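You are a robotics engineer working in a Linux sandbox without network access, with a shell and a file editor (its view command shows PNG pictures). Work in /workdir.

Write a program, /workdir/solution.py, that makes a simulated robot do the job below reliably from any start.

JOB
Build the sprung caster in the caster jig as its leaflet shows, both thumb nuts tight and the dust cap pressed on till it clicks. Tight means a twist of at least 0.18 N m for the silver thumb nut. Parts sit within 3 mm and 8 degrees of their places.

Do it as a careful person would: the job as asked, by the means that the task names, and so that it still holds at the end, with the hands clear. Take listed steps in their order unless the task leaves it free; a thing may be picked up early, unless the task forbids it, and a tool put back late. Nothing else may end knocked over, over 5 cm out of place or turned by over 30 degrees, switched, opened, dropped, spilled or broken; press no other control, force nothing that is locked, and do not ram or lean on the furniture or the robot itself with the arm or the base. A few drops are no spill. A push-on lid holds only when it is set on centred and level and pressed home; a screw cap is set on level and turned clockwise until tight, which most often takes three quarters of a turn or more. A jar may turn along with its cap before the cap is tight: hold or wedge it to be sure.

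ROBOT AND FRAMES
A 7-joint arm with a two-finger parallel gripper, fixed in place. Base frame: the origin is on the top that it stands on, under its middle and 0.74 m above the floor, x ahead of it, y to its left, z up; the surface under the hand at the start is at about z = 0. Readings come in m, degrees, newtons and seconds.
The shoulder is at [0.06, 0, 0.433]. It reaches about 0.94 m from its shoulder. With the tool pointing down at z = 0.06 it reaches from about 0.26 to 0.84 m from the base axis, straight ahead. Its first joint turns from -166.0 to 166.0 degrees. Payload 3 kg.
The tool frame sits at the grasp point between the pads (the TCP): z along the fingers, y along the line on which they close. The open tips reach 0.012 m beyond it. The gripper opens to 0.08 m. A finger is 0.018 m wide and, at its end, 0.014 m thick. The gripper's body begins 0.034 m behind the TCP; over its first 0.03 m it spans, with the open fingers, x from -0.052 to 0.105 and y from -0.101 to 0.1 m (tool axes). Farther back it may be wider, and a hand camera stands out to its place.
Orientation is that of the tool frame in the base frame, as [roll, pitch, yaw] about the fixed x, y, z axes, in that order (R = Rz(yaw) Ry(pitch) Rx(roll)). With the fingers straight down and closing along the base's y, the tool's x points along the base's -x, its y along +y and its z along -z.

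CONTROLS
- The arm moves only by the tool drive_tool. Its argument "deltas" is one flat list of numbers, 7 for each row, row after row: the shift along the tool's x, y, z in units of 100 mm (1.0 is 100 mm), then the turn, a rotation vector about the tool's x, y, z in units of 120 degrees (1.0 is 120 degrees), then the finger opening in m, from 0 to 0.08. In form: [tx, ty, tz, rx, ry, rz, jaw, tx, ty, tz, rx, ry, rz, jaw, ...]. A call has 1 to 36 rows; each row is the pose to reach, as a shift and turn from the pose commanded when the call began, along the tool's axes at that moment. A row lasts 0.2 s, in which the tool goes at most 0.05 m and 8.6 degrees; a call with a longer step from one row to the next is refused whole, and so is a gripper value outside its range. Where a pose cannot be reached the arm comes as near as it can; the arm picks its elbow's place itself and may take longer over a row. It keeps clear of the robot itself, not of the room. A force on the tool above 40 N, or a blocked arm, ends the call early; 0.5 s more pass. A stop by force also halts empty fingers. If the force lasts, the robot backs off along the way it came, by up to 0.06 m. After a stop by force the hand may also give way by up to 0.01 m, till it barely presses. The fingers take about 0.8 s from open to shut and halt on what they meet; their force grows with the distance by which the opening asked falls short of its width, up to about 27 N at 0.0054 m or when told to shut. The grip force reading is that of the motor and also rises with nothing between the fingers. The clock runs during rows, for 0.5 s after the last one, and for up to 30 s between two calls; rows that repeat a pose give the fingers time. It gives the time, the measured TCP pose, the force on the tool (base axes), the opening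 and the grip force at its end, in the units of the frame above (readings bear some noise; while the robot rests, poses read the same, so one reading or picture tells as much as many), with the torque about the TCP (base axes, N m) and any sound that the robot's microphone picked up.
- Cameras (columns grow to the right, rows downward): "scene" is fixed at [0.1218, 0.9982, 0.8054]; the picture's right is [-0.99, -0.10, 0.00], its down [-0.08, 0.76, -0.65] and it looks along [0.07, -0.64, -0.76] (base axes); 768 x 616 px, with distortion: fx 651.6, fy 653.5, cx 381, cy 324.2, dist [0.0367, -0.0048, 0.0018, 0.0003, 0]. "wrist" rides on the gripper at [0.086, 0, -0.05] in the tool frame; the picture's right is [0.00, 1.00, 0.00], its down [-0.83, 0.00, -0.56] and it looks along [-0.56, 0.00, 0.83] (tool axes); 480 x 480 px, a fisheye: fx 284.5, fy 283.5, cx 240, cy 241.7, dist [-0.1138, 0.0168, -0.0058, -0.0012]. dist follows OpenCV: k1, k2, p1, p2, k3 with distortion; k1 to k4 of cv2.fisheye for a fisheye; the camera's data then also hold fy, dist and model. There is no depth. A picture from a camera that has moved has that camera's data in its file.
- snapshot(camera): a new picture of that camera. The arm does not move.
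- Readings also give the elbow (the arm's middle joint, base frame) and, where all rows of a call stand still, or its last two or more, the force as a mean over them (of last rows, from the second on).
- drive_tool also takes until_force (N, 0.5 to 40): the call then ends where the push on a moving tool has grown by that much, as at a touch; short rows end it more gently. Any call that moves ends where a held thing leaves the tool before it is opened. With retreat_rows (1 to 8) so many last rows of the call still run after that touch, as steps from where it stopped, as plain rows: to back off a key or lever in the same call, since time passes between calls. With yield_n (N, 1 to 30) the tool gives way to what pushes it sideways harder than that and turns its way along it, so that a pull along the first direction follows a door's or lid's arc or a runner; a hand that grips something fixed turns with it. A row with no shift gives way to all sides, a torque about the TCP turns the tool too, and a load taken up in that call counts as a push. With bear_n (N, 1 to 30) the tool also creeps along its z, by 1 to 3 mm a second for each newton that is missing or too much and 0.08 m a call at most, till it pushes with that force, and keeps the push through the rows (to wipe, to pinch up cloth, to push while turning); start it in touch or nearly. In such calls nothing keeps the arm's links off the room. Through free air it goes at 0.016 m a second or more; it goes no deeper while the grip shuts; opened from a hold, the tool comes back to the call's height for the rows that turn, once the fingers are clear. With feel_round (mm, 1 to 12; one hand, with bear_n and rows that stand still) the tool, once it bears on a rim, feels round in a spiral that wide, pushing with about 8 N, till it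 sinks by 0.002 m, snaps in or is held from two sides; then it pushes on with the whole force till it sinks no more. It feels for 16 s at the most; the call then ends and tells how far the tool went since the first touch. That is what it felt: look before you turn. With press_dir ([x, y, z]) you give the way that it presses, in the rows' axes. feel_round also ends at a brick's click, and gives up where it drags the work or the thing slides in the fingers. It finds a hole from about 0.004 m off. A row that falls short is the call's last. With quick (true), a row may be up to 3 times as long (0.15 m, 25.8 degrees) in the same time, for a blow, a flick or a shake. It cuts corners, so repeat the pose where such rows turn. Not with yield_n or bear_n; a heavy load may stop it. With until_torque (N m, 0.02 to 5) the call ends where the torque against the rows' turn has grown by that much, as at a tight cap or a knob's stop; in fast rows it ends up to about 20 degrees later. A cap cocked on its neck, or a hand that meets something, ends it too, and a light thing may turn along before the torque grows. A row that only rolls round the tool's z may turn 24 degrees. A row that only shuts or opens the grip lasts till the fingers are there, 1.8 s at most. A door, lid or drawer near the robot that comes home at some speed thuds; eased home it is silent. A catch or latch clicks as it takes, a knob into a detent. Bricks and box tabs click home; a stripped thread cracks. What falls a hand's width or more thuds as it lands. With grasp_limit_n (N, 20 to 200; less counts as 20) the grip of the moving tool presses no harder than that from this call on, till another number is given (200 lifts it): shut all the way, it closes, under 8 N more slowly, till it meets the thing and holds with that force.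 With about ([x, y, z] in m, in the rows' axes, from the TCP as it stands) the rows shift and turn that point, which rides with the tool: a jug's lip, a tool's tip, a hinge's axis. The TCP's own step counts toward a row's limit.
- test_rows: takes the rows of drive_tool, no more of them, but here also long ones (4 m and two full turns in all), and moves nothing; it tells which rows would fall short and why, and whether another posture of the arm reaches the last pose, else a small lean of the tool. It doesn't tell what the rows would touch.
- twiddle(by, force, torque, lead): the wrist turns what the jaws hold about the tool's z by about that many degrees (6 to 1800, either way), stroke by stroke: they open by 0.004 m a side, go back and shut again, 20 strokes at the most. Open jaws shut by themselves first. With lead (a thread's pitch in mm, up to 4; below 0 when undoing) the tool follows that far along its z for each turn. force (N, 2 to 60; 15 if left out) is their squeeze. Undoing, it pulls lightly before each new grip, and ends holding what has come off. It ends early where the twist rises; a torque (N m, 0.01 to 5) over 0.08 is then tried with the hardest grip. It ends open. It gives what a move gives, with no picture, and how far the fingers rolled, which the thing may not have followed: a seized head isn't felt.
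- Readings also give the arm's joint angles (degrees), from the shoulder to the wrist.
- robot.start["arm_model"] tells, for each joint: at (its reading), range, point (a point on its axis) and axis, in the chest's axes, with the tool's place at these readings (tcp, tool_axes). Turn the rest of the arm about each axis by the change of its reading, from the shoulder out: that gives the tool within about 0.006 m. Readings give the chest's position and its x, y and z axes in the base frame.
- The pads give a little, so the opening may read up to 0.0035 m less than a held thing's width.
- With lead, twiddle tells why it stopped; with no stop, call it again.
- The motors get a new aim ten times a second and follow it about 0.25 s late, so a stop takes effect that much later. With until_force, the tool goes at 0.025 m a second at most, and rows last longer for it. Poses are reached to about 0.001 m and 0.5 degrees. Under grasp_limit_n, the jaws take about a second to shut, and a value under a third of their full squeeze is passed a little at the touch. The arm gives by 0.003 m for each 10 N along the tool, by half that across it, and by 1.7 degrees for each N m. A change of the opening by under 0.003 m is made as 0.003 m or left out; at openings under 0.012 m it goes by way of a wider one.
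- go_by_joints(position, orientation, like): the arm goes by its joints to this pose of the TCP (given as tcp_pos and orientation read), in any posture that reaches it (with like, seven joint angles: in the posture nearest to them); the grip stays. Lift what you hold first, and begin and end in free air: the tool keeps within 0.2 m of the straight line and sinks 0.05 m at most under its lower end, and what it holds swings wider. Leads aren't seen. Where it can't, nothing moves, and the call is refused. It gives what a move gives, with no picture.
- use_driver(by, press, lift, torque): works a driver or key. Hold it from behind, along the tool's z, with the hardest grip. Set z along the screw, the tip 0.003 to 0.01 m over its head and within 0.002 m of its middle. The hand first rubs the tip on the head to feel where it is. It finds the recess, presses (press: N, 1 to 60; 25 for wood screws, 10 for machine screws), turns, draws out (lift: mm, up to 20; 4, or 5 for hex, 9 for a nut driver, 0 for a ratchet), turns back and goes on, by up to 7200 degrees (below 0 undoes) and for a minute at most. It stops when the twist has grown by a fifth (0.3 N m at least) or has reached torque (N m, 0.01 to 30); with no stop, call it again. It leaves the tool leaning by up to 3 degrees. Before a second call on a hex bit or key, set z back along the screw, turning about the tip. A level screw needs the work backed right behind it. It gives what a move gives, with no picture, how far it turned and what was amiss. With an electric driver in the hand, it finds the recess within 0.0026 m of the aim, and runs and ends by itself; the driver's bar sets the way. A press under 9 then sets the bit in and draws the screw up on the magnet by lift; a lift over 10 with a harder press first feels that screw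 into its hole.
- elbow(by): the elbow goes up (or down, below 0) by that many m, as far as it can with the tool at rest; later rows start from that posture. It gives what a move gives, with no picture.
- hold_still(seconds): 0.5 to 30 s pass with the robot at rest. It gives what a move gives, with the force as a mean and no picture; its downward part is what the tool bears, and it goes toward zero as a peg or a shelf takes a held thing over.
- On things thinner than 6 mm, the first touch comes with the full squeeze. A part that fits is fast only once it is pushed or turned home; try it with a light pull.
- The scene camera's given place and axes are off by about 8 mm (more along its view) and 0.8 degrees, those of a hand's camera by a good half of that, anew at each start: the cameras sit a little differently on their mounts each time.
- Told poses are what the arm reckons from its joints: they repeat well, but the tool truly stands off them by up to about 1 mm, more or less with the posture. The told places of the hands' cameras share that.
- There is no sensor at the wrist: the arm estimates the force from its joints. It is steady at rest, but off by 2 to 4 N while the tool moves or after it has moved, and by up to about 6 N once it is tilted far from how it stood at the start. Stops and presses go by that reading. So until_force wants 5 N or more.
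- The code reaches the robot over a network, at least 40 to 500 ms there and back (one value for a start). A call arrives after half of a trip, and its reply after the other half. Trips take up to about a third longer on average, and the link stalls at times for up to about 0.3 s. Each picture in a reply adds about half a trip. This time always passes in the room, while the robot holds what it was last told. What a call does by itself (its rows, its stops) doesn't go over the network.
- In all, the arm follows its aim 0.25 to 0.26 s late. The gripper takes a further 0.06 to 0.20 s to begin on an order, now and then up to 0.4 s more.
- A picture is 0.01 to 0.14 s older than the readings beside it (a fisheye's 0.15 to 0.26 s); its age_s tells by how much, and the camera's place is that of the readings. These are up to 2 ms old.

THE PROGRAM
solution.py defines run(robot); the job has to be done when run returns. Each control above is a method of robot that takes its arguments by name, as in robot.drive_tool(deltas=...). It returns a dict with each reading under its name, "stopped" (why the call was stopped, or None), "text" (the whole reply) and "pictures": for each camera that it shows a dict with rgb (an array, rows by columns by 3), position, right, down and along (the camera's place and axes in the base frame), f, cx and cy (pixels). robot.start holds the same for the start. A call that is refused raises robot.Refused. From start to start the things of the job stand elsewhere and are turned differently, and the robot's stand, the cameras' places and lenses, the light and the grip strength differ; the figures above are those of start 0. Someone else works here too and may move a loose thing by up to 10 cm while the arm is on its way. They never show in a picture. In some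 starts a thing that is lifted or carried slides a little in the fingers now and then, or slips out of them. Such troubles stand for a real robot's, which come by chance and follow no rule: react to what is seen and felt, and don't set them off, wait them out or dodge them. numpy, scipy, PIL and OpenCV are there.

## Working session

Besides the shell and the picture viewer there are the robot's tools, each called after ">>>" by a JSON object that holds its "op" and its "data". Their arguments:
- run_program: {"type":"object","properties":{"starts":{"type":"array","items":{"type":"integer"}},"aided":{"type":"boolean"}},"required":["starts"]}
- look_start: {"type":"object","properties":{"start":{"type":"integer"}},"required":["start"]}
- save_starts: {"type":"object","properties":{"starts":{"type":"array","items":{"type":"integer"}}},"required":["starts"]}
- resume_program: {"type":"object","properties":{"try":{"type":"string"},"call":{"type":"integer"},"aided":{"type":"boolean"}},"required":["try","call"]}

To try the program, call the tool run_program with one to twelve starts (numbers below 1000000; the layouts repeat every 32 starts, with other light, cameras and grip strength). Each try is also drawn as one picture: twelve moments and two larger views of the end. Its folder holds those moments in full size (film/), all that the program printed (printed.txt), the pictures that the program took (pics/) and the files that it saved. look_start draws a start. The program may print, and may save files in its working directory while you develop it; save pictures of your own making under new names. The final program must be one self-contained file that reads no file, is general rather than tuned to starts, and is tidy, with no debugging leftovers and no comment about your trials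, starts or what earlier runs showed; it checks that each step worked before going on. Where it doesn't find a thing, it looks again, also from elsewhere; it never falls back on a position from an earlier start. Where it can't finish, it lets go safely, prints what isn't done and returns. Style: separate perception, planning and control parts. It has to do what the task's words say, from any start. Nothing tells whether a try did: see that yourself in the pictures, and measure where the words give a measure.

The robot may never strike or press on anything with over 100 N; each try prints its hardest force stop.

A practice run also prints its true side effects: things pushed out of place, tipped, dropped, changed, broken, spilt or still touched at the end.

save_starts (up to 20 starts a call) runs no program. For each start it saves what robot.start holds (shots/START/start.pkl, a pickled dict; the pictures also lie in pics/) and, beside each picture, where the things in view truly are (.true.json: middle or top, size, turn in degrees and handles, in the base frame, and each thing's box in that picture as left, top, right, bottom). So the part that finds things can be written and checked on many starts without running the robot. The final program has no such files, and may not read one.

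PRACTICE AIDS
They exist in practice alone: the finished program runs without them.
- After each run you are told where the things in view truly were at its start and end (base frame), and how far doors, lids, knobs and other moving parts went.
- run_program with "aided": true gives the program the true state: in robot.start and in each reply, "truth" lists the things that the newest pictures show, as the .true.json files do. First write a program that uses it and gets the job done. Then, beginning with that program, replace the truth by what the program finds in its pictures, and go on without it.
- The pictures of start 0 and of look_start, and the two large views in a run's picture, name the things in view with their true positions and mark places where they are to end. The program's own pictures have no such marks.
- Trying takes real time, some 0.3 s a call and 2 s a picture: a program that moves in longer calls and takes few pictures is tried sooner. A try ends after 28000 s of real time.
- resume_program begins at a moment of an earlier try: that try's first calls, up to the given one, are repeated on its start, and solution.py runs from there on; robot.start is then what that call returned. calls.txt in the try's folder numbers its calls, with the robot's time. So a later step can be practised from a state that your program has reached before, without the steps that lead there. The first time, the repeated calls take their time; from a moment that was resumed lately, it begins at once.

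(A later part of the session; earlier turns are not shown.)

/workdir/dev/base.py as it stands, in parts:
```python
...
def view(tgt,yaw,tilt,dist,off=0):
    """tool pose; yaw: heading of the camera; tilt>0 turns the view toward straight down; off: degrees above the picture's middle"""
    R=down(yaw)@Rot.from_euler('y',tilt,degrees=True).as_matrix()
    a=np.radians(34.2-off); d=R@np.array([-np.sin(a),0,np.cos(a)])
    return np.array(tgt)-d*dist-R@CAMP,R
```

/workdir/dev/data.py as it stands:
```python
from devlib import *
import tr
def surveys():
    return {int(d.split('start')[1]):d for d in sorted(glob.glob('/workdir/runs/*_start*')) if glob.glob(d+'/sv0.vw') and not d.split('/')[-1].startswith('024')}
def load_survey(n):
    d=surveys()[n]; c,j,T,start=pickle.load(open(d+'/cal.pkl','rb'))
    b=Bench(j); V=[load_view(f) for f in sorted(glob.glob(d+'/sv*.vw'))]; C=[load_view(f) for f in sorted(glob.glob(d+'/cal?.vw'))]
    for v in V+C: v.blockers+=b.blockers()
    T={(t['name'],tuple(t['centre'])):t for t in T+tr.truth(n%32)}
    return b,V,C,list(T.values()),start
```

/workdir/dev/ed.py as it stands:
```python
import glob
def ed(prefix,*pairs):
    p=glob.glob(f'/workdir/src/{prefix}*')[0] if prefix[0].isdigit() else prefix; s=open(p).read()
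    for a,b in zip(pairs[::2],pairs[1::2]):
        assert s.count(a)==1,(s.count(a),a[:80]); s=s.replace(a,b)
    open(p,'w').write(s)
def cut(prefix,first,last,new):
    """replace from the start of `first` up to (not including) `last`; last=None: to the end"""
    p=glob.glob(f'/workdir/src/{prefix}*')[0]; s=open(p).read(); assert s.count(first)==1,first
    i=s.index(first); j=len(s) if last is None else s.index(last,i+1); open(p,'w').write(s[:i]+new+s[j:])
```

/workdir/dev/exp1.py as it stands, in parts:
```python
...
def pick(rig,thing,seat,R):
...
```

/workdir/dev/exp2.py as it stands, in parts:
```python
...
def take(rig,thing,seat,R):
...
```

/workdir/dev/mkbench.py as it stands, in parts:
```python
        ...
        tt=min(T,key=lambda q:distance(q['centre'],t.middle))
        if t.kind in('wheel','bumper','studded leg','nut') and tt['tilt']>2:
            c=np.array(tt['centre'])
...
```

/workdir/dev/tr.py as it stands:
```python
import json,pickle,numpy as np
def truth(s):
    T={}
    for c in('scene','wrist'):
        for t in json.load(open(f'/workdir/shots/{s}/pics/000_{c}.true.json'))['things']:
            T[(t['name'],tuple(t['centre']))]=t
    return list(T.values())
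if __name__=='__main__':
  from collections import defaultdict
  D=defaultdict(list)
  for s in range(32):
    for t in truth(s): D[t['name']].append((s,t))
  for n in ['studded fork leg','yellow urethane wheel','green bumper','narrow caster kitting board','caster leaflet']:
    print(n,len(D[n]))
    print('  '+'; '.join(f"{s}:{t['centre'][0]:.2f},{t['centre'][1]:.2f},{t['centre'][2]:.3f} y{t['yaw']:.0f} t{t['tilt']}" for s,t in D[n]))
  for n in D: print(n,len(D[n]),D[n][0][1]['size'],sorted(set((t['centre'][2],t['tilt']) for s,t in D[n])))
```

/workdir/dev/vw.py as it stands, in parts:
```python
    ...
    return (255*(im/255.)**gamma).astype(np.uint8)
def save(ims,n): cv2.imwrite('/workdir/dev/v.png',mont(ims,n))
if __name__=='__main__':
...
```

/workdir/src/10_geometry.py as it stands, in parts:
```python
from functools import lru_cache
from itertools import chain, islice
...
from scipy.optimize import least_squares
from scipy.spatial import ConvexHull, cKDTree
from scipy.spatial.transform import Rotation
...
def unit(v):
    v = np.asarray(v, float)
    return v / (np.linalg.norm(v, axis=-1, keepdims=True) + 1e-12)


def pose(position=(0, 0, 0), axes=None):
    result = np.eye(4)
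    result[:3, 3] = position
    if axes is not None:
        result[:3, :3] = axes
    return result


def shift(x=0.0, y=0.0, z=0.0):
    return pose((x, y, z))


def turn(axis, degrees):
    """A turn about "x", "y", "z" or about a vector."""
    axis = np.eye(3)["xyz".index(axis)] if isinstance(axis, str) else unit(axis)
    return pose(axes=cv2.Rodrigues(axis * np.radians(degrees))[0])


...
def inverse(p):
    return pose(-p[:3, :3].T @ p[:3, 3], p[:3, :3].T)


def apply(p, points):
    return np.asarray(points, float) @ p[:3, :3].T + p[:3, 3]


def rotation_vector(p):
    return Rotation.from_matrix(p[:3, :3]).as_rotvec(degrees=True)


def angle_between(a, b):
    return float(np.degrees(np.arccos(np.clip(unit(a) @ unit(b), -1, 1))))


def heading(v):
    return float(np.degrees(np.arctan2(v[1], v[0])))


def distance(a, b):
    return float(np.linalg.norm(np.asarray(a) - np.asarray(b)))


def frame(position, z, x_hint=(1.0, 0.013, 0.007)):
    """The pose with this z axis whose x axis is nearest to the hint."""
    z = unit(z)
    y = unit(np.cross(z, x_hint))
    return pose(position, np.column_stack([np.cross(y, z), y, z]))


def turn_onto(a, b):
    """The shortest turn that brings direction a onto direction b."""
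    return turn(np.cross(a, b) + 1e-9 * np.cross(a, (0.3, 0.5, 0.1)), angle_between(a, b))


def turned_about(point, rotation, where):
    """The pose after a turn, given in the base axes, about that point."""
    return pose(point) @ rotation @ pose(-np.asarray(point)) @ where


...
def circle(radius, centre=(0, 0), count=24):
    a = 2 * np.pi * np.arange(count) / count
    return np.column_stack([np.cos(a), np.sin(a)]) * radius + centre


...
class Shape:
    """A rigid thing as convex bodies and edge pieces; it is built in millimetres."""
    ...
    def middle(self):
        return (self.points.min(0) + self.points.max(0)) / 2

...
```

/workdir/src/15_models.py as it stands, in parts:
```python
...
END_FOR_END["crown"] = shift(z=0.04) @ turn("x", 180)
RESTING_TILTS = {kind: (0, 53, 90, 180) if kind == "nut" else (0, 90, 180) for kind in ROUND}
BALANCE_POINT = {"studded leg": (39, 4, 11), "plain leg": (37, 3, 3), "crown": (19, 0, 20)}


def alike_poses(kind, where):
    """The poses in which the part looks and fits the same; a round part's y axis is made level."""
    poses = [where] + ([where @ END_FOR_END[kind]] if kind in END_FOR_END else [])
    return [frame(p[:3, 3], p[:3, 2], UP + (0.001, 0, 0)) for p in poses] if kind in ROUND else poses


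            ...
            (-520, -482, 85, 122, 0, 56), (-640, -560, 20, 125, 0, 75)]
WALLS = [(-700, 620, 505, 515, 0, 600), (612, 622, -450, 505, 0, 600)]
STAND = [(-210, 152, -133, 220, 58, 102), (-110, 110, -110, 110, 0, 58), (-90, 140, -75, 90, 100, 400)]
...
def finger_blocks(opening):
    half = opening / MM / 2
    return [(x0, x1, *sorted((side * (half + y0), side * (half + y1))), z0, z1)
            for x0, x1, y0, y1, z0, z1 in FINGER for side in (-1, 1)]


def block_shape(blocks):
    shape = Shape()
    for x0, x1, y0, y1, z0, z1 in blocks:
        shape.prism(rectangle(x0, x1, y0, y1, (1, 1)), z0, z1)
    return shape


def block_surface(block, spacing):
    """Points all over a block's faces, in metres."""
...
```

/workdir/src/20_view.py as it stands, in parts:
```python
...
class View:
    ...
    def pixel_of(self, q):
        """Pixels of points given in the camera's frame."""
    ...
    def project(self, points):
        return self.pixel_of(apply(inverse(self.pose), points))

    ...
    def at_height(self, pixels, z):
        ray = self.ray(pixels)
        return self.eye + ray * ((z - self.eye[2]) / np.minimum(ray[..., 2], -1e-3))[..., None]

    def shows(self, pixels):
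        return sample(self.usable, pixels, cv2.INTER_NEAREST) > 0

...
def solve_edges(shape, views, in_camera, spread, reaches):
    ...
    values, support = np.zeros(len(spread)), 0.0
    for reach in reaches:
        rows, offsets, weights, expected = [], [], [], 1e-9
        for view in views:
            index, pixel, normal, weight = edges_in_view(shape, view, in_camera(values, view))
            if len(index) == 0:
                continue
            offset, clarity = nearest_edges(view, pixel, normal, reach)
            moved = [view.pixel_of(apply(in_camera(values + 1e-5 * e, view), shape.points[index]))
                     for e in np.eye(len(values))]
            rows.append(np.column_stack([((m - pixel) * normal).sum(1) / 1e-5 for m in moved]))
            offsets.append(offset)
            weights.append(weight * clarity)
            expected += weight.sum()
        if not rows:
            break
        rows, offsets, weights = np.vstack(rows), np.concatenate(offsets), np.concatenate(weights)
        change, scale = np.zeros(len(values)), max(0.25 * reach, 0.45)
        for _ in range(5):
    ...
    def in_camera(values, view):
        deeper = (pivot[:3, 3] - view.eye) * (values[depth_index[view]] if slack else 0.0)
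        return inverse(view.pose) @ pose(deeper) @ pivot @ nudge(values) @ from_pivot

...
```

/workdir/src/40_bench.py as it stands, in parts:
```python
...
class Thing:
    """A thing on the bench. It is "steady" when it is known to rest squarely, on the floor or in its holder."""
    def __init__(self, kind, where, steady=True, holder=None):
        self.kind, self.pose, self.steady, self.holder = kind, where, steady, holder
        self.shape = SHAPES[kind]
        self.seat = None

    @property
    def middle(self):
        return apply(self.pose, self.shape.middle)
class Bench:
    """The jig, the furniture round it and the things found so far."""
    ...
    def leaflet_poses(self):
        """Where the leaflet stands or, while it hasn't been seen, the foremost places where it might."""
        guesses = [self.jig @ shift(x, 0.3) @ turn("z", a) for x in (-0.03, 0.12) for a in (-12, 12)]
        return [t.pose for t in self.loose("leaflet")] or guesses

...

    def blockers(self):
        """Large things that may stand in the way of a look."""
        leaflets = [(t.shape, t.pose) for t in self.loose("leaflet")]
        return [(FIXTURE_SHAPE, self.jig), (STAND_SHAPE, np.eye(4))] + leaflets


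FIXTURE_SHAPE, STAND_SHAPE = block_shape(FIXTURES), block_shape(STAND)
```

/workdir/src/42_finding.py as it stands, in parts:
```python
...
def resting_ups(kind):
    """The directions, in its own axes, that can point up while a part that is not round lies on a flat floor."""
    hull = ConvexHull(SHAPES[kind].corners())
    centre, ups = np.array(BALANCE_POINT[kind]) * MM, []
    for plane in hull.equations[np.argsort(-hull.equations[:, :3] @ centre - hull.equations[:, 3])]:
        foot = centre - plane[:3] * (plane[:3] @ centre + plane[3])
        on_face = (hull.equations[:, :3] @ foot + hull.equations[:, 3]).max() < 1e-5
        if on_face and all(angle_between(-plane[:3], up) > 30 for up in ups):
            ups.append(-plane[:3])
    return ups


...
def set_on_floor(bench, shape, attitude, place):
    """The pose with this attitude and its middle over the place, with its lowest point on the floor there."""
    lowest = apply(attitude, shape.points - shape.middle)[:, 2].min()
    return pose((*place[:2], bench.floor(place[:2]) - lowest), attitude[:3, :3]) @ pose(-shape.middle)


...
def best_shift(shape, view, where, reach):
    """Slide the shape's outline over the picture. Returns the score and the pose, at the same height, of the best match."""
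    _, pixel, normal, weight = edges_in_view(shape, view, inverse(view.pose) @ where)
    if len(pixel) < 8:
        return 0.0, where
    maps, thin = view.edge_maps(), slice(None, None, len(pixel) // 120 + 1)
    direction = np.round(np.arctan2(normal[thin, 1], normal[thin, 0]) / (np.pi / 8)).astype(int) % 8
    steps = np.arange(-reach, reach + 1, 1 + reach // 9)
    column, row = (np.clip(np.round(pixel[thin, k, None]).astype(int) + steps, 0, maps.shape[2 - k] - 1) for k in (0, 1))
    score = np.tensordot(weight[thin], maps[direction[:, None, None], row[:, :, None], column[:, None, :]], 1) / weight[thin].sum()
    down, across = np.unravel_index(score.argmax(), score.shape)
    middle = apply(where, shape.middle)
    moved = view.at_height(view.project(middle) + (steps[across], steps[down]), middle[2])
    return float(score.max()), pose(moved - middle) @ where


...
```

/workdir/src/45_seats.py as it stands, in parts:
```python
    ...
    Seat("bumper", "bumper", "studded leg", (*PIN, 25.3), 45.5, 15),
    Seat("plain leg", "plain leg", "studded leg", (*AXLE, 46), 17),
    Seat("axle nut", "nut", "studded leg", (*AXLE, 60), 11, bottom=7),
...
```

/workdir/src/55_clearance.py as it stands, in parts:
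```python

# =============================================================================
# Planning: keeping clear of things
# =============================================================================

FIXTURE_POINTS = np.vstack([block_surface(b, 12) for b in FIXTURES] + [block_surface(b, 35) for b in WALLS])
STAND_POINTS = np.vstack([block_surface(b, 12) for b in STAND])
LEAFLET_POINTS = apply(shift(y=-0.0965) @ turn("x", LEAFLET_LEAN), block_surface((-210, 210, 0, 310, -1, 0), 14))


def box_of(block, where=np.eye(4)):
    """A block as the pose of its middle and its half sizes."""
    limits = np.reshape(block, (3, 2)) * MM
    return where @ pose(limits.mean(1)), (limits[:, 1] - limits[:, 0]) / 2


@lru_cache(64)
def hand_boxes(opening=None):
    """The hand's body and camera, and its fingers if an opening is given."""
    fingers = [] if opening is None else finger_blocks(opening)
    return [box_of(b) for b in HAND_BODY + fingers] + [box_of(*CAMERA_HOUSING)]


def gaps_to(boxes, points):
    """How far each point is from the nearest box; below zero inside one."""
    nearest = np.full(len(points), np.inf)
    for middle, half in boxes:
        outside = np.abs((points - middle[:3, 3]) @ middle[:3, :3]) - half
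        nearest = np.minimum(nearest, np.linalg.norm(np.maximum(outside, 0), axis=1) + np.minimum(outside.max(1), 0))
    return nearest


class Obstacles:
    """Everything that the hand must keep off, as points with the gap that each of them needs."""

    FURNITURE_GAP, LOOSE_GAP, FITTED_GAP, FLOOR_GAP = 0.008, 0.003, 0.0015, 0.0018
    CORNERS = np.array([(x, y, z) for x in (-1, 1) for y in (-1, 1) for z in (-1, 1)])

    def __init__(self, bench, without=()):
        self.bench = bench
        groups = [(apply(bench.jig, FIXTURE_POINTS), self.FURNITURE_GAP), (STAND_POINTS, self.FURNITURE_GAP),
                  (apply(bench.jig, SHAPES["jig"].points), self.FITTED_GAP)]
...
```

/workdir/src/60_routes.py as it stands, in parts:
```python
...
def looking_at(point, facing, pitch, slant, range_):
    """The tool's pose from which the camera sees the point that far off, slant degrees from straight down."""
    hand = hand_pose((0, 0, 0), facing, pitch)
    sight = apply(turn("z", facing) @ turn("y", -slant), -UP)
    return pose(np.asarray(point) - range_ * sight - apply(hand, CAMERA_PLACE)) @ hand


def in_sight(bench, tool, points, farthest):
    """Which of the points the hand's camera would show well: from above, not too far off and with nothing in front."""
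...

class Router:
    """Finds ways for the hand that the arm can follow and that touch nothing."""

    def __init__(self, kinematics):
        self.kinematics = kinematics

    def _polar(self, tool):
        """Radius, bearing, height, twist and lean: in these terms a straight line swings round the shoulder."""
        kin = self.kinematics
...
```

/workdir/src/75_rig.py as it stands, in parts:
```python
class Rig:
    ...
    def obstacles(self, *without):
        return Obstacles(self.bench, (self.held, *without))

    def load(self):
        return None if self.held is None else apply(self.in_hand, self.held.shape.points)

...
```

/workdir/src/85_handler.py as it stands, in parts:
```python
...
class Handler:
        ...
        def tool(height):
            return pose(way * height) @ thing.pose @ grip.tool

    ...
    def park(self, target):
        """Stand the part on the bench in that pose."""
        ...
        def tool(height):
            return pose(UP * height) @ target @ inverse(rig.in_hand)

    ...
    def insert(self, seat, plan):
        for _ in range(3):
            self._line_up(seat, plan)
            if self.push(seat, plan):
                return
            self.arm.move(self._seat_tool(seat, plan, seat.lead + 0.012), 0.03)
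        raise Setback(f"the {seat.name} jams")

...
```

```bash
cd /workdir; cp -r src dev/src_v1; python - <<'EOF'
import sys; sys.path.insert(0,'dev')
from ed import *
ed('10','''    return float(np.degrees(np.arccos(np.clip(unit(a) @ unit(b), -1, 1))))''','''    return np.degrees(np.arccos(np.clip((unit(a) * unit(b)).sum(-1), -1, 1)))''',
'''    return float(np.degrees(np.arctan2(v[1], v[0])))''','''    return np.degrees(np.arctan2(v[..., 1], v[..., 0]))''',
'''    return float(np.linalg.norm(np.asarray(a) - np.asarray(b)))''','''    return np.linalg.norm(np.subtract(a, b), axis=-1)''',
'''def turned_about(''','''def moved(poses, offset):
    """One pose or many, shifted along the base axes."""
    result = np.array(poses)
    result[..., :3, 3] += offset
    return result


def turned_about(''',
"from scipy.spatial import ConvexHull, cKDTree","from scipy.spatial import ConvexHull")
ed('20','''            moved = [view.pixel_of(apply(in_camera(values + 1e-5 * e, view), shape.points[index]))
                     for e in np.eye(len(values))]
            rows.append(np.column_stack([((m - pixel) * normal).sum(1) / 1e-5 for m in moved]))''','''            nudged = view.pixel_of(np.array([apply(in_camera(values + 1e-5 * e, view), shape.points[index])
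                                             for e in np.eye(len(values))]))
            rows.append(((nudged - pixel) * normal).sum(2).T / 1e-5)''')
ed('42','''    moved = view.at_height(view.project(middle) + (steps[across], steps[down]), middle[2])
    return float(score.max()), pose(moved - middle) @ where''','''    matched = view.at_height(view.project(middle) + (steps[across], steps[down]), middle[2])
    return float(score.max()), moved(where, matched - middle)''')
ed('15',"WALLS = [(-700, 620, 505, 515, 0, 600), (612, 622, -450, 505, 0, 600)]","WALLS = [(-800, 700, 505, 700, 0, 600), (612, 700, -450, 505, 0, 600)]")
ed('40','''FIXTURE_SHAPE, STAND_SHAPE = block_shape(FIXTURES), block_shape(STAND)
''','''FIXTURE_SHAPE, WALL_SHAPE, STAND_SHAPE = block_shape(FIXTURES), block_shape(WALLS), block_shape(STAND)


class Relief:
    """A map of how high things stand on the bench, each of them widened by "side" and raised by "up"."""

    CORNER, CELLS = np.array([-750, -800, 0]) * MM, np.array([1400, 1350])

    def __init__(self, bench, without=(), side=0.0, up=0.0):
        self.from_base = pose(-self.CORNER) @ inverse(bench.jig)
        self.height = np.full(self.CELLS, up, np.float32)
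        for shape, where, doubt in bench.solids(without):
            for window, top in self._stamps(shape, (self.from_base @ where).tobytes(), side + doubt, up + doubt):
                np.maximum(self.height[window], top, out=self.height[window])

    @staticmethod
    @lru_cache(200)
    def _stamps(shape, packed_pose, side, up):
        """For each of the shape's bodies, the cells under it and its height over them."""
        stamps = []
        for planes, corners in Shape().add(shape, np.frombuffer(packed_pose).reshape(4, 4)).bodies:
            limits = np.array([corners[:, :2].min(0) - side, corners[:, :2].max(0) + side + MM]) / MM
            window = tuple(slice(*ends) for ends in np.clip(limits.astype(int), 0, Relief.CELLS).T)
            x, y = ((ticks + 0.5) * MM for ticks in np.ogrid[window])
            top, bottom = np.full((x.size, y.size), np.inf), -np.inf
            for a, b, c, offset in planes:
                level = offset + np.hypot(side * np.hypot(a, b), up * c) - a * x - b * y
                if c > -1e-4:
                    top = np.minimum(top, level / max(c, 1e-4))
                else:
                    bottom = np.maximum(bottom, level / c)
            stamps.append((window, np.where(top >= bottom, top, 0).astype(np.float32)))
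        return stamps

    def _height_at(self, x, y):
        column, row = (np.clip((v / MM).astype(np.int32), 0, count - 1) for v, count in zip((x, y), self.CELLS))
        return self.height.take(column * self.CELLS[1] + row)

    def under(self, points):
        """The height under each point."""
        x, y, _ = np.moveaxis(apply(self.from_base, points), -1, 0)
        return self._height_at(x, y)

    def headroom(self, poses, points):
        """For each pose of a body that is given by points, how far it could sink before it touched something."""
        maps = (self.from_base @ np.reshape(poses, (-1, 4, 4)))[:, :3].astype(np.float32)
        points = np.vstack([points.T, np.ones(len(points))]).astype(np.float32)
        room = np.empty(len(maps))
        for first in range(0, len(maps), 50):
            x, y, z = np.moveaxis(maps[first:first + 50] @ points, 1, 0)
            room[first:first + 50] = (z - self._height_at(x, y)).min(1)
        return room
''',
'''    def blockers(self):''','''    def solids(self, without=()):
        """The shape and pose of all that may be touched, and by how much it may be larger than it is thought to be."""
        solids = [(t.shape, t.pose, 0.0) for t in self.things if t.kind != "leaflet" and t not in without]
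        solids += [(SHAPES["leaflet"], where, 0.01) for where in self.leaflet_poses()]
        return solids + [(SHAPES["jig"], self.jig, 0.0), (FIXTURE_SHAPE, self.jig, 0.004), (WALL_SHAPE, self.jig, 0.004),
                         (STAND_SHAPE, np.eye(4), 0.004)]

    def blockers(self):''',
'''        self.seat = None

''','''        self.seat = None
        self.failed_grips = []

''')
open('src/50_kinematics.py','w').write('''

# =============================================================================
# Planning: the arm's kinematics
# =============================================================================

class Kinematics:
    """The arm's chain, from the model that the robot gives at the start. It works on many poses at once."""

    def __init__(self, start):
        model = start["arm_model"]
        chest = pose(start["chest position"], np.array(start["chest axes"], float).T)
        self.at = np.radians(model["at"])
        low, high = np.array(model["range"], float).T
        spare = np.array([5, 5, 5, 2, 5, 3, 10])
        self.low, self.high = np.radians(low + spare), np.radians(high - spare)
        self.low[3] = np.radians(38)
        self.points = apply(chest, model["point"])
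        self.axes = unit(np.array(model["axis"]) @ chest[:3, :3].T)
        self.screws = np.zeros((7, 4, 4))
        self.screws[:, :3, :3] = np.cross(np.eye(3), self.axes[:, None])
        self.screws[:, :3, 3] = np.cross(self.points, self.axes)
        self.tool = measured_pose(start)
        self.shoulder = self.points[1]

    def chain(self, joints):
        """For rows of joint angles: the tool's poses, and each joint's point and axis."""
        link, points, axes = np.tile(np.eye(4), (len(joints), 1, 1)), [], []
        for angle, point, axis, screw in zip((joints - self.at).T[..., None, None], self.points, self.axes, self.screws):
            points.append(link[:, :3, :3] @ point + link[:, :3, 3])
            axes.append(link[:, :3, :3] @ axis)
            link = link @ (np.eye(4) + np.sin(angle) * screw + (1 - np.cos(angle)) * (screw @ screw))
        return link @ self.tool, np.stack(points, 1), np.stack(axes, 1)

    def _step(self, joints, targets, tidy):
        """One step toward the targets. Returns the new joint angles and how far off the old ones were."""
        tools, points, axes = self.chain(joints)
        turning = Rotation.from_matrix(targets[:, :3, :3] @ tools[:, :3, :3].transpose(0, 2, 1)).as_rotvec()
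        error = np.hstack([targets[:, :3, 3] - tools[:, :3, 3], 0.3 * turning])
        miss = np.linalg.norm(error, axis=1)
        error = (error * 0.12 / np.maximum(miss, 0.12)[:, None])[..., None]
        effects = np.concatenate([np.cross(axes, tools[:, None, :3, 3] - points), 0.3 * axes], 2)
        wish, free = -tidy * joints * [0, 0, 0.15, 0, 0.05, 0, 0], np.ones_like(joints)
        for _ in range(2):
            rows = effects * free[..., None]
            jacobian = rows.transpose(0, 2, 1)
            weights = np.linalg.solve(jacobian @ rows + 2e-4 * np.eye(6), error - jacobian @ wish[..., None])
            change = wish * free + (rows @ weights)[..., 0]
            free[((joints <= self.low) & (change < 0)) | ((joints >= self.high) & (change > 0))] = 0
        return np.clip(joints + change, self.low, self.high), miss

    def solve(self, targets):
        """Joint angles for each target in the plain elbow-up posture, with room to spare; NaN where there are none."""
        targets = np.reshape(targets, (-1, 4, 4))
        joints = np.tile(np.radians([0, 30, 0, 125, 0, 25, 0]), (len(targets), 1))
        joints[:, 0], joints[:, 6] = np.radians(self.bearing(targets[:, :3, 3])), -np.radians(self.twist(targets))
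        unsolved = np.arange(len(targets))
        for step in range(25):
            if len(unsolved):
                joints[unsolved], miss = self._step(joints[unsolved], targets[unsolved], step < 6)
                unsolved = unsolved[(miss > 0.001) | (step < 6)]
        joints[unsolved] = np.nan
        return joints

    def bearing(self, positions):
        return heading(np.asarray(positions) - self.shoulder)

    def twist(self, tools):
        """How far the hand is turned about its own z from facing away from the shoulder."""
        x, z = tools[..., :3, 0], tools[..., :3, 2]
        level_x = x + x[..., 2:] * (z - UP) / np.maximum(1 - z[..., 2:], 1e-6)
        return (heading(-level_x) - self.bearing(tools[..., :3, 3]) + 125) % 360 - 125


def measured_pose(reading):
    return pose(reading["tcp_pos"], Rotation.from_euler("xyz", reading["orientation"], degrees=True).as_matrix())


def hand_pose(position, facing, pitch=0.0):
    """Fingers down, the camera looking along the heading; a pitch above 0 lifts the camera's side."""
    return pose(position) @ turn("z", facing) @ turn("y", pitch) @ pose(axes=np.diag([-1.0, 1.0, -1.0]))
''')
open('src/55_clearance.py','w').write('''

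# =============================================================================
# Planning: keeping clear of things
# =============================================================================

# Margins are the gaps to be kept beside things and above them.
BARE, TIGHT, FAIR, ROOMY, WIDE = (0.0, 0.0), (0.002, 0.0015), (0.004, 0.0015), (0.007, 0.0015), (0.012, 0.015)
HAND_POINTS = np.vstack([block_surface(block, 7 if block[5] > -100 else 20) for block in HAND_BODY]
                        + [apply(CAMERA_HOUSING[1], block_surface(CAMERA_HOUSING[0], 7))])
ARM_BALL = 0.075 * unit([(x, y, z) for x in range(-2, 3) for y in range(-2, 3) for z in (-2, -1, 0)])


@lru_cache(64)
def hand_points(opening):
    """Points all over the hand, in the tool's frame."""
    return np.vstack([HAND_POINTS] + [block_surface(block, 4) for block in finger_blocks(opening)])


class Obstacles:
    """Everything that the arm must keep off. Since all of it is a relief, the way straight up is always free."""

    def __init__(self, bench, without=()):
        self.bench = bench
        self.relief = lru_cache(None)(lambda margin: Relief(bench, without, *margin))

    def headroom(self, tools, opening, margin, load=None):
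        """How far the hand, and a load given as points in its frame, could sink from each pose and still keep the margin."""
        tools = np.reshape(tools, (-1, 4, 4))
        openings, room = np.broadcast_to(opening, len(tools)), np.zeros(len(tools))
        for opening in np.unique(openings):
            points = hand_points(round(opening, 3))
            points = points if load is None else np.vstack([points, load])
            room[openings == opening] = self.relief(margin).headroom(tools[openings == opening], points)
        return room

    def strain(self, kinematics, tools):
        """A cost for the arm's posture at each pose: infinite if it is out of reach or the forearm would touch something."""
        joints = kinematics.solve(tools)
        _, points, _ = kinematics.chain(np.nan_to_num(joints))
        spine = points[:, 5:6] + np.array([[0], [0.15], [0.3]]) * (points[:, 3:4] - points[:, 5:6])
        skin = spine[:, :, None] + ARM_BALL
        over_stand = np.linalg.norm(skin[..., :2], axis=-1) < 0.18
        clear = ((skin[..., 2] > self.relief(WIDE).under(skin)) | over_stand).all((1, 2))
        cost = (joints[:, 2] / np.radians(50)) ** 2 + (joints[:, 4] / np.radians(60)) ** 2
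        return np.where(clear & np.isfinite(cost), cost, np.inf)
''')
cut('60','class Router:',None,'''def roof_corners(heights):
    """Where the lowest profile that bends only downward, and is nowhere under these heights, has its corners."""
    corners = [0]
    while corners[-1] < len(heights) - 1:
        ahead = heights[corners[-1] + 1:] - heights[corners[-1]]
        slopes = ahead / np.arange(1, len(ahead) + 1)
        corners.append(corners[-1] + 1 + np.flatnonzero(slopes > slopes.max() - 1e-9)[-1])
    return corners


@lru_cache(None)
def ways_to_look(range_, slant):
    """Tool poses that look at the origin, and a cost for how far each is from the wished view along x."""
    options = [(looking_at((0, 0, 0), swing, pitch, slant + flatter, range_ + farther),
                abs(swing) / 60 + abs(pitch) / 25 + flatter / 15 + farther / 0.04)
               for swing in range(-180, 180, 30) for pitch in (0, -15, 15, -30) for flatter in (0, 15, 30)
               for farther in (0, 0.04, 0.09) if -18 < CAMERA_TILT - pitch - slant - flatter < 34]
    return np.array([tool for tool, _ in options]), np.array([cost for _, cost in options])


def cheapest(costs):
    """The indices of the finite costs, the lowest first."""
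    order = np.argsort(costs, kind="stable")
    return order[np.isfinite(costs[order])]


class Router:
    """Finds ways for the hand that the arm can follow and that touch nothing."""

    SPEED = 0.2

    def __init__(self, kinematics):
        self.kinematics = kinematics

    def _polar(self, tool):
        """Radius, bearing, height, twist and lean: in these terms a straight line swings round the shoulder."""
        kin = self.kinematics
        bearing, twist = kin.bearing(tool[:3, 3]), kin.twist(tool)
        lean = rotation_vector(inverse(hand_pose((0, 0, 0), bearing + twist)) @ pose(axes=tool[:3, :3]))
        return np.array([distance(tool[:2, 3], kin.shoulder[:2]), bearing, tool[2, 3], twist, *lean])

    def _cartesian(self, polar):
        radius, bearing, height, twist = polar[:, :4].T
        tools = np.tile(hand_pose(self.kinematics.shoulder * [1, 1, 0], 0), (len(polar), 1, 1))
        facing = Rotation.from_rotvec(np.outer(bearing + twist, UP), degrees=True).as_matrix()
        tools[:, :3, :3] = facing @ tools[:, :3, :3] @ Rotation.from_rotvec(polar[:, 4:], degrees=True).as_matrix()
        return moved(tools, np.column_stack([radius * np.cos(np.radians(bearing)), radius * np.sin(np.radians(bearing)), height]))

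    def _steps(self, a, b, length, degrees):
        """Even steps from a to b in polar terms, none of which shifts or turns the hand by more than that."""
        tools = self._cartesian(np.linspace(a, b, 11))
        shifts = distance(tools[1:, :3, 3], tools[:-1, :3, 3])
        turns = Rotation.from_matrix(tools[1:, :3, :3] @ tools[:-1, :3, :3].transpose(0, 2, 1)).magnitude()
        count = int(np.ceil(10 * max(shifts.max() / length, np.degrees(turns.max()) / degrees) - 1e-6))
        return np.linspace(a, b, count + 1)[1:]

    def _over_things(self, obstacles, stops, opening, load, squeeze):
        """The corners of a way through the stops that is raised as far as it must be.

        With squeeze, it may pass things closely near its ends, which lets it leave the foot of a wall.
        """
        legs = [stops[:1]] + [self._steps(a, b, 0.01, 4) for a, b in zip(stops, stops[1:])]
        way = np.vstack(legs)
        room = obstacles.headroom(self._cartesian(way), opening, WIDE, load)
        if squeeze:
            ends = np.r_[:min(4, len(way)), -min(4, len(way)):0]
            room[ends] = obstacles.headroom(self._cartesian(way[ends]), opening, TIGHT, load) - WIDE[1]
        heights = way[:, 2] + np.ceil(np.maximum(-room, 0) / 0.01) * 0.01
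        corners = roof_corners(heights)
        way[:, 2] = np.interp(np.arange(len(way)), corners, heights[corners])
        return way[np.union1d(corners, np.cumsum([len(leg) for leg in legs]) - 1)]

    def routes(self, obstacles, start, goal, opening, load=None):
        """Clear ways from start to goal as rows, the most direct first."""
        a, b = self._polar(start), self._polar(goal)
        detours = [[], *([[np.clip(p[0], near, far), p[1], max(p[2], low), p[3], *p[4:] * leaning] for p in (a, b)]
                         for near, far, low, leaning in ((0.33, 0.70, 0, 1), (0.36, 0.62, 0.15, 0)))]
        options = []
        for squeeze in (False, True):
            for rank, vias in enumerate(detours):
                corners = self._over_things(obstacles, np.array([a, *vias, b]), opening, load, squeeze)
                options.append((rank + 2 * squeeze + corners[:, 2].max() / 0.05, corners))
        for _, corners in sorted(options, key=lambda option: option[0]):
            stops = [a, *corners, b]
            rows = np.vstack([self._steps(p, q, self.SPEED * ROW_TIME, ROW_TURN) for p, q in zip(stops, stops[1:])] + [b])
            path = self._cartesian(rows)
            if np.isfinite(obstacles.strain(self.kinematics, path[1:] if len(path) > 1 else path)).all():
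                yield list(path)

    def rate_views(self, obstacles, tools, costs, opening):
        """The costs of looking from these poses, with the arm's strain added; infinite where the hand has no room."""
        costs = np.where(obstacles.headroom(tools, opening, WIDE) > 0.005, costs, np.inf)
        free = np.isfinite(costs)
        costs[free] += obstacles.strain(self.kinematics, tools[free])
        return costs

    def viewpoints(self, obstacles, point, facing, range_, slant, opening):
        """Tool poses that give a clear sight of the point, those nearest to the wished view first."""
        tools, costs = ways_to_look(range_, slant)
        tools = pose(point) @ turn("z", facing) @ tools
        surround = point + np.vstack([np.column_stack([circle(0.015, count=6), np.zeros(6)]), [0, 0, 0]])
        sight = (tools[:, :3, :3] @ CAMERA_PLACE + tools[:, :3, 3])[:, None, None] - surround[:, None]
        rays = surround[:, None] + np.linspace(0.15, 0.9, 16)[:, None] * sight
        hidden = (rays[..., 2] < obstacles.relief(BARE).under(rays)).any(2).mean(1)
        return tools[cheapest(self.rate_views(obstacles, tools, costs + 6 * hidden, opening))]

    def lookouts(self, obstacles, start, points, range_, opening):
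        """Tool poses from which many of the points show, the most rewarding first, each with those that it shows."""
        kin = self.kinematics
        aims = points[np.unique(np.round(points[:, :2] / (0.25 * range_)), axis=0, return_index=True)[1]]
        stances = ((0, 10, 10), (0, -10, 30), (70, 10, 10), (-70, 10, 10), (110, 0, 25), (-100, 0, 25))
        tools = np.array([looking_at(aim, kin.bearing(aim) + twist, pitch, slant, range_)
                          for aim in aims for twist, pitch, slant in stances])
        effort = 4 + 4 * distance(start[:3, 3], tools[:, :3, 3]) + np.abs(kin.twist(tools) - kin.twist(start)) / 100
        effort = self.rate_views(obstacles, tools, effort, opening)
        options = [(in_sight(obstacles.bench, tools[k], points, 1.3 * range_), k) for k in cheapest(effort)]
        return [(tools[k], seen) for seen, k in sorted(options, key=lambda option: -option[0].sum() / effort[option[1]])]
''')
EOF
```

```text
(no output)
```

```bash
cd /workdir; cat > src/65_grips.py <<'EOF'


# =============================================================================
# Planning: how to take hold of a part and where to let go of it
# =============================================================================

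# For round parts: the width, the height on the axis where the pads meet it, and how far that spot
# may lie beyond the TCP, the best first (mm).
ROUND_GRIPS = {
    "spacer": (14.2, 0, (8, 10)), "bearing": (21.2, 0, (8, 10, 11.5)), "tube": (12.5, 0, (7, 9, 10.5)),
    "wheel": (57.4, 0, (5, 7)), "bumper": (21.2, 8, (2, 6, 9)), "nut": (25.2, 3, (5, 7, 9)),
    "barrel": (31.4, 0, (3, 6)), "cap": (31.2, 3.5, (3, 6)),
}
# For the others: the width, the spot between the pads, the headings of the lines they may close on, the depths, a cost.
OTHER_GRIPS = {
    "studded leg": [(72.2, (31.0, 9.0, 42), [16.2], (0, 8), 0), (34.5, (64.9, 5.0, 38), [102.5], (0, 5), 1)]
                   + [(7.7, (*stud, 45), range(0, 180, 15), (0,), 4) for stud in (AXLE, PIVOT)],
    "plain leg": [(48.5, (33.0, 3.2, 3), [95.5], (6, 8, 10.6), 0)],
    "crown": [(30.0, (22, 0, 28), [90], (5, 0), 0)],
}
HOVER = 0.05


class Grip:
    """A way to hold a part: the tool's pose in the part's frame. Grips of one style differ only by a turn about a round part's axis."""

    def __init__(self, tool, width, cost, style):
        self.tool, self.width, self.cost, self.style = tool, width * MM, cost, style
        self.wide = min(self.width + 0.012, 0.08)
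        self.loose = min(self.width + 0.006, 0.08)


def pinches(width, spot, closing, depths, cost, name):
    """The grips that close on a spot along that heading, with the hand pitched in any way."""
    return [Grip(hand_pose(np.array(spot) * MM, closing - 90, pitch) @ shift(z=-depth * MM), width, cost + 0.3 * order,
                 (name, pitch, depth)) for pitch in range(-170, 181, 10) for order, depth in enumerate(depths)]


@lru_cache(None)
def grips(kind):
    """Every grip on this kind of part."""
    if kind not in ROUND:
        return [grip for width, spot, closings, depths, cost in OTHER_GRIPS[kind] for closing in closings for flip in (0, 180)
                for grip in pinches(width, spot, closing + flip, depths, cost, (spot, closing + flip))]
    width, height, depths = ROUND_GRIPS[kind]
    length = np.ptp(SHAPES[kind].points[:, 2]) / MM
    across = [grip for closing in range(0, 360, 15) for grip in pinches(width, (0, 0, height), closing, depths, 0, "across")]
    endways = [Grip(turn("x", side) @ grip.tool, length, grip.cost, ("endways", side, grip.style[2]))
               for side in (-90, 90) for grip in pinches(length, (0, 0, 0), 90, depths, 1, None)]
    return across + endways


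def way_in(tools):
    """The upward direction along which the open fingers pass on both sides of a part."""
    return unit(UP - tools[..., :3, 1] * tools[..., 2:3, 1])


def awkwardness(kinematics, tools):
    """A cost for leaning and twisting the hand; infinite where it would lean too far."""
    lean, roll = angle_between(tools[:, :3, 2], -UP), np.abs(90 - angle_between(tools[:, :3, 1], UP))
    twist = kinematics.twist(tools)
    cost = lean / 15 + roll / 10 + np.abs(twist - 25) / 200 + np.maximum(np.abs(twist - 45) - 115, 0) / 15
    return np.where((lean < 65) & (roll < 32), cost, np.inf)


class Plan:
    """A grip, the part's pose as that grip reckons it, and goals for the part, the best first.

    A goal is a pose and how far before it the hand must stop. The pose is in the frame of the
    part's seat or, if the plan only parks the part on the bench, in the base frame.
    """

    def __init__(self, where, grip, goals, parks=False):
        self.where, self.grip, self.goals, self.parks = where, grip, goals, parks


class GripPlanner:
    """Plans the moving of one part to its seat, by way of a free place on the bench if need be."""

    def __init__(self, kinematics, bench, thing, seat):
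        self.kinematics, self.bench, self.thing, self.seat = kinematics, bench, thing, seat
        self.others = Obstacles(bench, (thing,))

    def _rate(self, obstacles, tools, openings, ways, length, costs):
        """Add to the costs of these poses, which the hand comes to from that far along their ways; infinite where it can't."""
        costs = costs + awkwardness(self.kinematics, tools)
        openings, ways = np.broadcast_to(openings, len(tools)), np.broadcast_to(ways, (len(tools), 3))
        trials = [(TIGHT, share, np.inf) for share in (0, 0.2, 0.45, 0.7, 1)] + [(FAIR, 0, 2.0), (ROOMY, 0, 0.6)]
        for margin, share, penalty in trials:
            left = np.isfinite(costs)
            room = obstacles.headroom(moved(tools[left], ways[left] * length * share), openings[left], margin)
            costs[left] += np.where(room < -1e-4, penalty, 0)
        for share in (0, 1):
            left = np.isfinite(costs)
            costs[left] += obstacles.strain(self.kinematics, moved(tools[left], ways[left] * length * share)) / 2
        return costs

    @cached_property
    def picks(self):
        """The cost, the part's pose and the grip for every way to take the part, the best first."""
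        options = [(where, grip) for where in alike_poses(self.thing.kind, self.thing.pose) for grip in grips(self.thing.kind)]
        tools = np.array([where @ grip.tool for where, grip in options])
        costs = np.array([grip.cost for _, grip in options])
        for failed in self.thing.failed_grips:
            costs += 3 * (np.abs(tools - failed)[:, :3, 1:3].max((1, 2)) < 0.4)
        costs = self._rate(Obstacles(self.bench), tools, [grip.wide for _, grip in options], way_in(tools), HOVER, costs)
        return [(costs[k], *options[k]) for k in cheapest(costs)]

    def _seatings(self, styles):
        """For each of these styles of grip, the cost, the grip and the shortfall of every way to seat the part, the best first."""
        home, way = self.bench.home(self.seat)
        options = [grip for grip in grips(self.thing.kind) if grip.style in styles and (home @ grip.tool)[2, 2] < -0.6
                   and (self.thing.kind != "nut" or grip.style[:2] == ("across", 0))]
        if not options:
            return {}
        tools, loose = home @ np.array([grip.tool for grip in options]), [grip.loose for grip in options]
        rooms = [self.others.headroom(tools, opening, TIGHT) for opening in (loose, [grip.width + 0.002 for grip in options])]
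        short = -np.min(rooms, 0, initial=0)
        costs = np.where(short <= self.seat.drop + 1e-4, short / 0.02, np.inf)
        short[short < 0.001] = 0
        costs = self._rate(self.others, moved(tools, np.outer(short, UP)), loose, way, self.seat.lead + 0.012, costs)
        seatings = {}
        for k in cheapest(costs):
            seatings.setdefault(options[k].style, []).append((costs[k], options[k], short[k]))
        return seatings

    def direct(self):
        """Plans that bring the part straight to its seat, the best first."""
        seatings = self._seatings({grip.style for _, _, grip in self.picks})
        picks = [pick for pick in self.picks if pick[2].style in seatings]
        for _, where, grip in sorted(picks, key=lambda pick: pick[0] + seatings[pick[2].style][0][0]):
            yield Plan(where, grip, [(alike.tool @ inverse(grip.tool), short) for _, alike, short in seatings[grip.style]])

    @cached_property
    def _free_places(self):
        """Places on the bare bench, well within reach, the roomiest first."""
        spacing = 0.005
        grid = np.stack(np.meshgrid(np.arange(-0.44, 0.56, spacing), np.arange(BENCH_FRONT, 0.3, spacing), [0]), -1)[:, :, 0]
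        places = apply(self.bench.jig, grid) * [1, 1, 0]
        heights = np.pad(self.others.relief(BARE).under(places)[1:-1, 1:-1], 1, constant_values=0.01)
        heights[distance(places, self.bench.jig[:3, 3]) < 0.07] = 0.1
        gap, gap_to_tall = (ndimage.distance_transform_edt(heights <= limit) * spacing for limit in (0, 0.035))
        merit = np.minimum(gap, 0.07) + np.minimum(gap_to_tall, 0.13) - 0.1 * distance(places, self.bench.jig[:3, 3])
        radius = distance(places[..., :2], self.kinematics.shoulder[:2])
        merit[(radius < 0.33) | (radius > 0.64) | (gap < self.thing.shape.radius + 0.015)] = -np.inf
        chosen = []
        while len(chosen) < 10 and np.isfinite(merit.max()):
            chosen.append(places.reshape(-1, 3)[merit.argmax()])
            merit[distance(places, chosen[-1]) < 0.04] = -np.inf
        return chosen

    def _parkings(self, grip, pitch):
        """Goals that stand the part on the bench with the hand pitched so, the best first."""
        held = hand_pose((0, 0, 0), 0, pitch) @ inverse(grip.tool)
        outline = apply(held, self.thing.shape.points)
        held = moved(held, [*-outline.mean(0)[:2], -outline[:, 2].min()])
        short = max(TIGHT[1] - apply(held @ grip.tool, hand_points(round(grip.wide, 3)))[:, 2].min(), 0)
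        if short > 0.003 or not self._free_places:
            return []
        facings = np.arange(-90, 181, 30)
        targets = np.array([pose(place) @ turn("z", self.kinematics.bearing(place) + facing) @ held
                            for place in self._free_places for facing in facings])
        costs = np.repeat(np.arange(len(self._free_places)) * 0.3, len(facings))
        costs = self._rate(self.others, moved(targets @ grip.tool, short * UP), grip.wide, UP, HOVER, costs)
        return [(targets[k], short) for k in cheapest(costs)]

    def _pitches(self, grip):
        """Pitches of the hand for setting the part down, each with a cost for how it would topple and come to lie."""
        wanted, options = self.bench.home(self.seat)[0][2, :3], []
        for pitch in range(-50, 71, 10):
            up = (hand_pose((0, 0, 0), 0, pitch) @ inverse(grip.tool))[2, :3]
            rest = settled(self.thing.kind, up)
            amiss, fall = (tilt_between(self.thing.kind, rest, other) for other in (wanted, up))
            options.append((amiss / 10 + fall / 8 + abs(pitch) / 60, pitch))
        return options

    def by_parking(self):
        """Plans that set the part down again, within easy reach and as near to the right way up as can be."""
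        best_of_style = {grip.style: (cost, where, grip) for cost, where, grip in reversed(self.picks)}
        options = [(cost + more, where, grip, pitch) for cost, where, grip in best_of_style.values()
                   for more, pitch in self._pitches(grip)]
        for _, where, grip, pitch in sorted(options, key=lambda option: option[0]):
            goals = self._parkings(grip, pitch)
            if goals:
                yield Plan(where, grip, goals, parks=True)

    def resting_places(self, grip):
        """Goals for setting down the part that is held so."""
        return next(filter(None, (self._parkings(grip, pitch) for _, pitch in sorted(self._pitches(grip)))), [])
EOF
python - <<'EOF'
import sys; sys.path.insert(0,'/workdir/dev')
from ed import *
ed('10','from functools import lru_cache','from functools import cached_property, lru_cache')
ed('15','''RESTING_TILTS = {kind: (0, 53, 90, 180) if kind == "nut" else (0, 90, 180) for kind in ROUND}
BALANCE_POINT = {"studded leg": (39, 4, 11), "plain leg": (37, 3, 3), "crown": (19, 0, 20)}
''','''BALANCE_POINT = {"studded leg": (39, 4, 11), "plain leg": (37, 3, 3), "crown": (19, 0, 20), "nut": (0, 0, 1.7)}


@lru_cache(None)
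def hull_faces(kind):
    """The outward normals of the faces of the part's hull, and how far each is from its balance point."""
    planes = ConvexHull(SHAPES[kind].corners()).equations
    return planes[:, :3], -planes[:, :3] @ BALANCE_POINT.get(kind, (0, 0, 0)) * MM - planes[:, 3]


def settled(kind, up):
    """The direction, in its own axes, that points up when the part has come to rest from standing with "up" upward."""
    normals, heights = hull_faces(kind)
    for _ in range(12):
        up = -normals[np.argmin(normals @ up / heights)]
    return up


def tilt_between(kind, up, other):
    """How far the part must tip from one upward direction to the other; a round part's rolling doesn't count."""
    return abs(angle_between(up, UP) - angle_between(other, UP)) if kind in ROUND else angle_between(up, other)
''')
cut('42','    hull = ConvexHull(SHAPES[kind].corners())','@lru_cache(None)\ndef attitudes','''    normals, heights = hull_faces(kind)
    ups = []
    for up in (settled(kind, -normal) for normal in normals[np.argsort(heights)]):
        if all(angle_between(up, other) > 30 for other in ups):
            ups.append(up)
    return ups


''')
EOF
cat > dev/t_plan.py <<'EOF'
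from data import *
BS=pickle.load(open('/workdir/dev/benches.pkl','rb'))
def bench_for(s):
    start=pickle.load(open(f'/workdir/shots/{s}/start.pkl','rb')); J,things=BS[s]; b=Bench(J)
    for k,P in things:
        if not any(t.kind==k and distance(t.pose[:3,3],P[:3,3])<.01 for t in b.things): b.things.append(Thing(k,P))
    return b,Kinematics(start)
def sty(g): return f"{g.style[0] if g.style[0]=='endways' else ''}p{g.style[1]}d{g.style[2]}"+('1stud' if g.width<.01 else '')
if __name__=='__main__':
  for s in [int(a) for a in sys.argv[1:]] or range(32):
    b,kin=bench_for(s); out=[]; t0=time.time()
    for seat in SEATS:
        th=b.loose(seat.kind)[0]; note=''
        for k in range(4):
            P=GripPlanner(kin,b,th,seat); d=next(P.direct(),None)
            if d:
                g=d.grip; c=next(c for c,w,gg in P.picks if gg is g and w is d.where)
                if g.style[1] or note or c>2.2: out.append(f'{seat.name}:{note}{sty(g)} c{c:.1f}')
                break
            p=next(P.by_parking(),None)
            if p is None: out.append(f'{seat.name}:{note}**NONE{len(P.picks)}** at {th.middle.round(3)}'); break
            T=p.goals[0][0]; th.pose=T@turn_onto(settled(th.kind,T[2,:3]),T[2,:3]); th.pose=set_on_floor(b,th.shape,th.pose,th.middle)
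            note+=f'park({sty(p.grip)},t{angle_between(T[:3,2],UP):.0f})'
        else: out.append(f'{seat.name}:{note}**LOOP**')
        th.pose=b.home(seat)[0]; th.seat=seat
    print(s,'; '.join(out),f'{time.time()-t0:.0f}s',flush=True)
EOF
cd dev; time python t_plan.py 10 0 4
```

```text
10 axle nut:park(p-10d5,t0)**NONE0** at [0.364 0.319 0.   ]; pivot nut:park(p-10d5,t0)**NONE0** at [0.364 0.319 0.   ]; barrel:p80d3 c1.6; dust cap:p100d3 c1.7 5s
0 studded leg:p0d0 c3.6; lower bearing:p-10d8 c1.5; crown:p-10d5 c1.9; plain leg:p-10d6 c4.6; axle nut:**NONE0** at [0.24  0.28  0.008]; barrel:p80d3 c1.8; dust cap:p-90d3 c1.5 3s
4 lower bearing:p-10d8 c1.7; bumper:p10d6 c2.1; plain leg:p10d10.6 c2.2; pivot nut:**NONE0** at [0.435 0.029 0.008]; barrel:p80d3 c1.6; dust cap:p90d3 c0.8 3s
real	0m11.696s
user	0m11.422s
sys	0m0.352s
```

```bash
cd /workdir/dev; sed -i 's/th.pose=set_on_floor(b,th.shape,th.pose,th.middle)/th.pose=set_on_floor(b,th.shape,pose(axes=th.pose[:3,:3]),th.middle)/' t_plan.py; sed -i "s/if g.style\[1\] or note or c>2.2:/if note or c>3.2 or angle_between((d.where@g.tool)[:3,2],-UP)>25:/" t_plan.py; (python t_plan.py $(seq 0 15) > /tmp/a.txt &  python t_plan.py $(seq 16 31) > /tmp/b.txt; wait); cat /tmp/a.txt /tmp/b.txt
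```

```text
0 studded leg:p0d0 c3.6; plain leg:p-10d6 c4.6; axle nut:**NONE0** at [0.24  0.28  0.008] 5s
1 wheel:p-30d5 c3.4; plain leg:p-10d6 c4.0; axle nut:park(p20d7,t0)p0d5 c0.6; pivot nut:**NONE0** at [ 0.209 -0.137  0.012] 3s
2 axle nut:park(p-10d5,t0)p0d5 c0.6 4s
3 axle nut:**NONE0** at [0.845 0.291 0.008]; pivot nut:park(p60d7,t10)p0d5 c0.6; dust cap:p100d3 c3.8 4s
4 pivot nut:**NONE0** at [0.435 0.029 0.008] 3s
5 crown:park(p-10d5,t0)p0d5 c0.6; axle nut:park(p30d7,t0)p0d5 c0.6; pivot nut:park(p20d9,t0)p0d5 c0.6; dust cap:park(p-110d3,t90)p-90d3 c0.7 4s
6 studded leg:p0d01stud c4.7; wheel:**NONE0** at [ 0.66  -0.004  0.015]; pivot nut:park(p-10d5,t0)p0d5 c0.6; barrel:**NONE0** at [ 0.418 -0.217  0.026]; dust cap:**NONE0** at [ 0.375 -0.258  0.026] 3s
7 studded leg:p-10d8 c3.8 4s
8 studded leg:p20d01stud c6.2; crown:park(p-20d5,t0)p0d5 c0.7; plain leg:p-30d10.6 c3.3; dust cap:**NONE0** at [0.859 0.277 0.026] 3s
9 pivot nut:**NONE0** at [ 0.025 -0.309  0.008]; barrel:park(endwaysp90d3,t90)p80d3 c1.8; dust cap:**NONE0** at [ 0.183 -0.392  0.026] 4s
10 axle nut:park(p-10d5,t0)p0d5 c0.6; pivot nut:park(p-10d5,t0)p0d5 c0.6 5s
11 studded leg:p0d01stud c4.8; plain leg:**NONE0** at [0.244 0.078 0.021]; axle nut:park(p20d7,t0)p0d5 c0.6; barrel:p70d6 c5.9; dust cap:park(endwaysp-90d3,t90)p90d3 c1.1 4s
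12 crown:**NONE0** at [0.76  0.367 0.03 ]; barrel:**NONE0** at [0.69  0.425 0.026]; dust cap:**NONE0** at [0.747 0.441 0.026] 5s
13 pivot nut:park(p10d5,t0)p0d5 c0.6 4s
14 studded leg:p0d01stud c4.9; upper bearing:park(p-10d10,t0)p0d10 c0.9 3s
15 upper bearing:park(p-10d10,t0)p0d10 c0.9; bumper:**NONE0** at [0.359 0.47  0.02 ]; pivot nut:**NONE0** at [0.687 0.468 0.008] 3s
16 upper bearing:park(p-20d10,t0)p0d10 c0.9; plain leg:p40d8 c6.0; pivot nut:**NONE0** at [0.474 0.026 0.008] 5s
17 studded leg:p-10d0 c4.6; crown:park(p30d5,t0)p0d5 c0.6; plain leg:**NONE0** at [0.212 0.092 0.021]; axle nut:**NONE0** at [0.403 0.758 0.008] 3s
18 studded leg:p0d0 c5.1; bumper:park(p70d9,t10)p0d6 c0.9; plain leg:**NONE0** at [0.252 0.144 0.021] 3s
19 bumper:**NONE0** at [0.409 0.754 0.02 ]; barrel:park(endwaysp90d3,t90)p80d3 c1.8; dust cap:park(endwaysp-90d6,t90)p90d3 c1.1 3s
20 studded leg:p0d01stud c6.0; dust cap:park(endwaysp-90d3,t90)p90d3 c1.1 3s
21 crown:park(p40d5,t0)p0d5 c0.6; plain leg:**NONE0** at [ 0.152 -0.149  0.021]; barrel:p-50d6 c4.4 4s
22 dust cap:**NONE0** at [0.86  0.277 0.026] 3s
23 studded leg:p0d0 c4.1; upper bearing:park(p-20d10,t0)p0d10 c0.9; plain leg:**NONE0** at [ 0.22  -0.029  0.021] 3s
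24 plain leg:**NONE0** at [ 0.204 -0.099  0.021]; axle nut:**NONE0** at [0.338 0.014 0.008]; pivot nut:**NONE0** at [ 0.253 -0.263  0.012] 4s
25 studded leg:p0d01stud c5.6; axle nut:park(p-10d5,t0)p0d5 c0.6 4s
26 crown:park(p-10d5,t0)p0d5 c0.6; bumper:park(p70d6,t10)p0d6 c0.9; axle nut:park(p40d9,t0)p0d5 c0.6; dust cap:**NONE0** at [ 0.819 -0.384  0.026] 5s
27 crown:park(p0d0,t0)p0d5 c0.6; plain leg:**NONE0** at [0.194 0.11  0.021]; axle nut:**NONE0** at [0.47  0.345 0.008]; pivot nut:park(p10d9,t0)p0d5 c0.6 4s
28 studded leg:p-30d01stud c9.1 3s
29 studded leg:p0d01stud c5.1; axle nut:park(p-30d5,t0)p0d5 c0.6; pivot nut:park(p-10d5,t0)p0d5 c0.6 4s
30 crown:park(p40d5,t0)p0d5 c0.6; plain leg:**NONE0** at [0.17  0.207 0.021]; axle nut:park(p10d5,t0)p0d5 c0.6 4s
31 upper bearing:park(p-20d10,t0)p0d10 c0.9; axle nut:park(p-20d7,t0)p0d5 c0.6; barrel:park(endwaysp90d3,t90)p80d3 c1.8; dust cap:park(endwaysp-90d3,t90)p90d3 c1.1 4s
```

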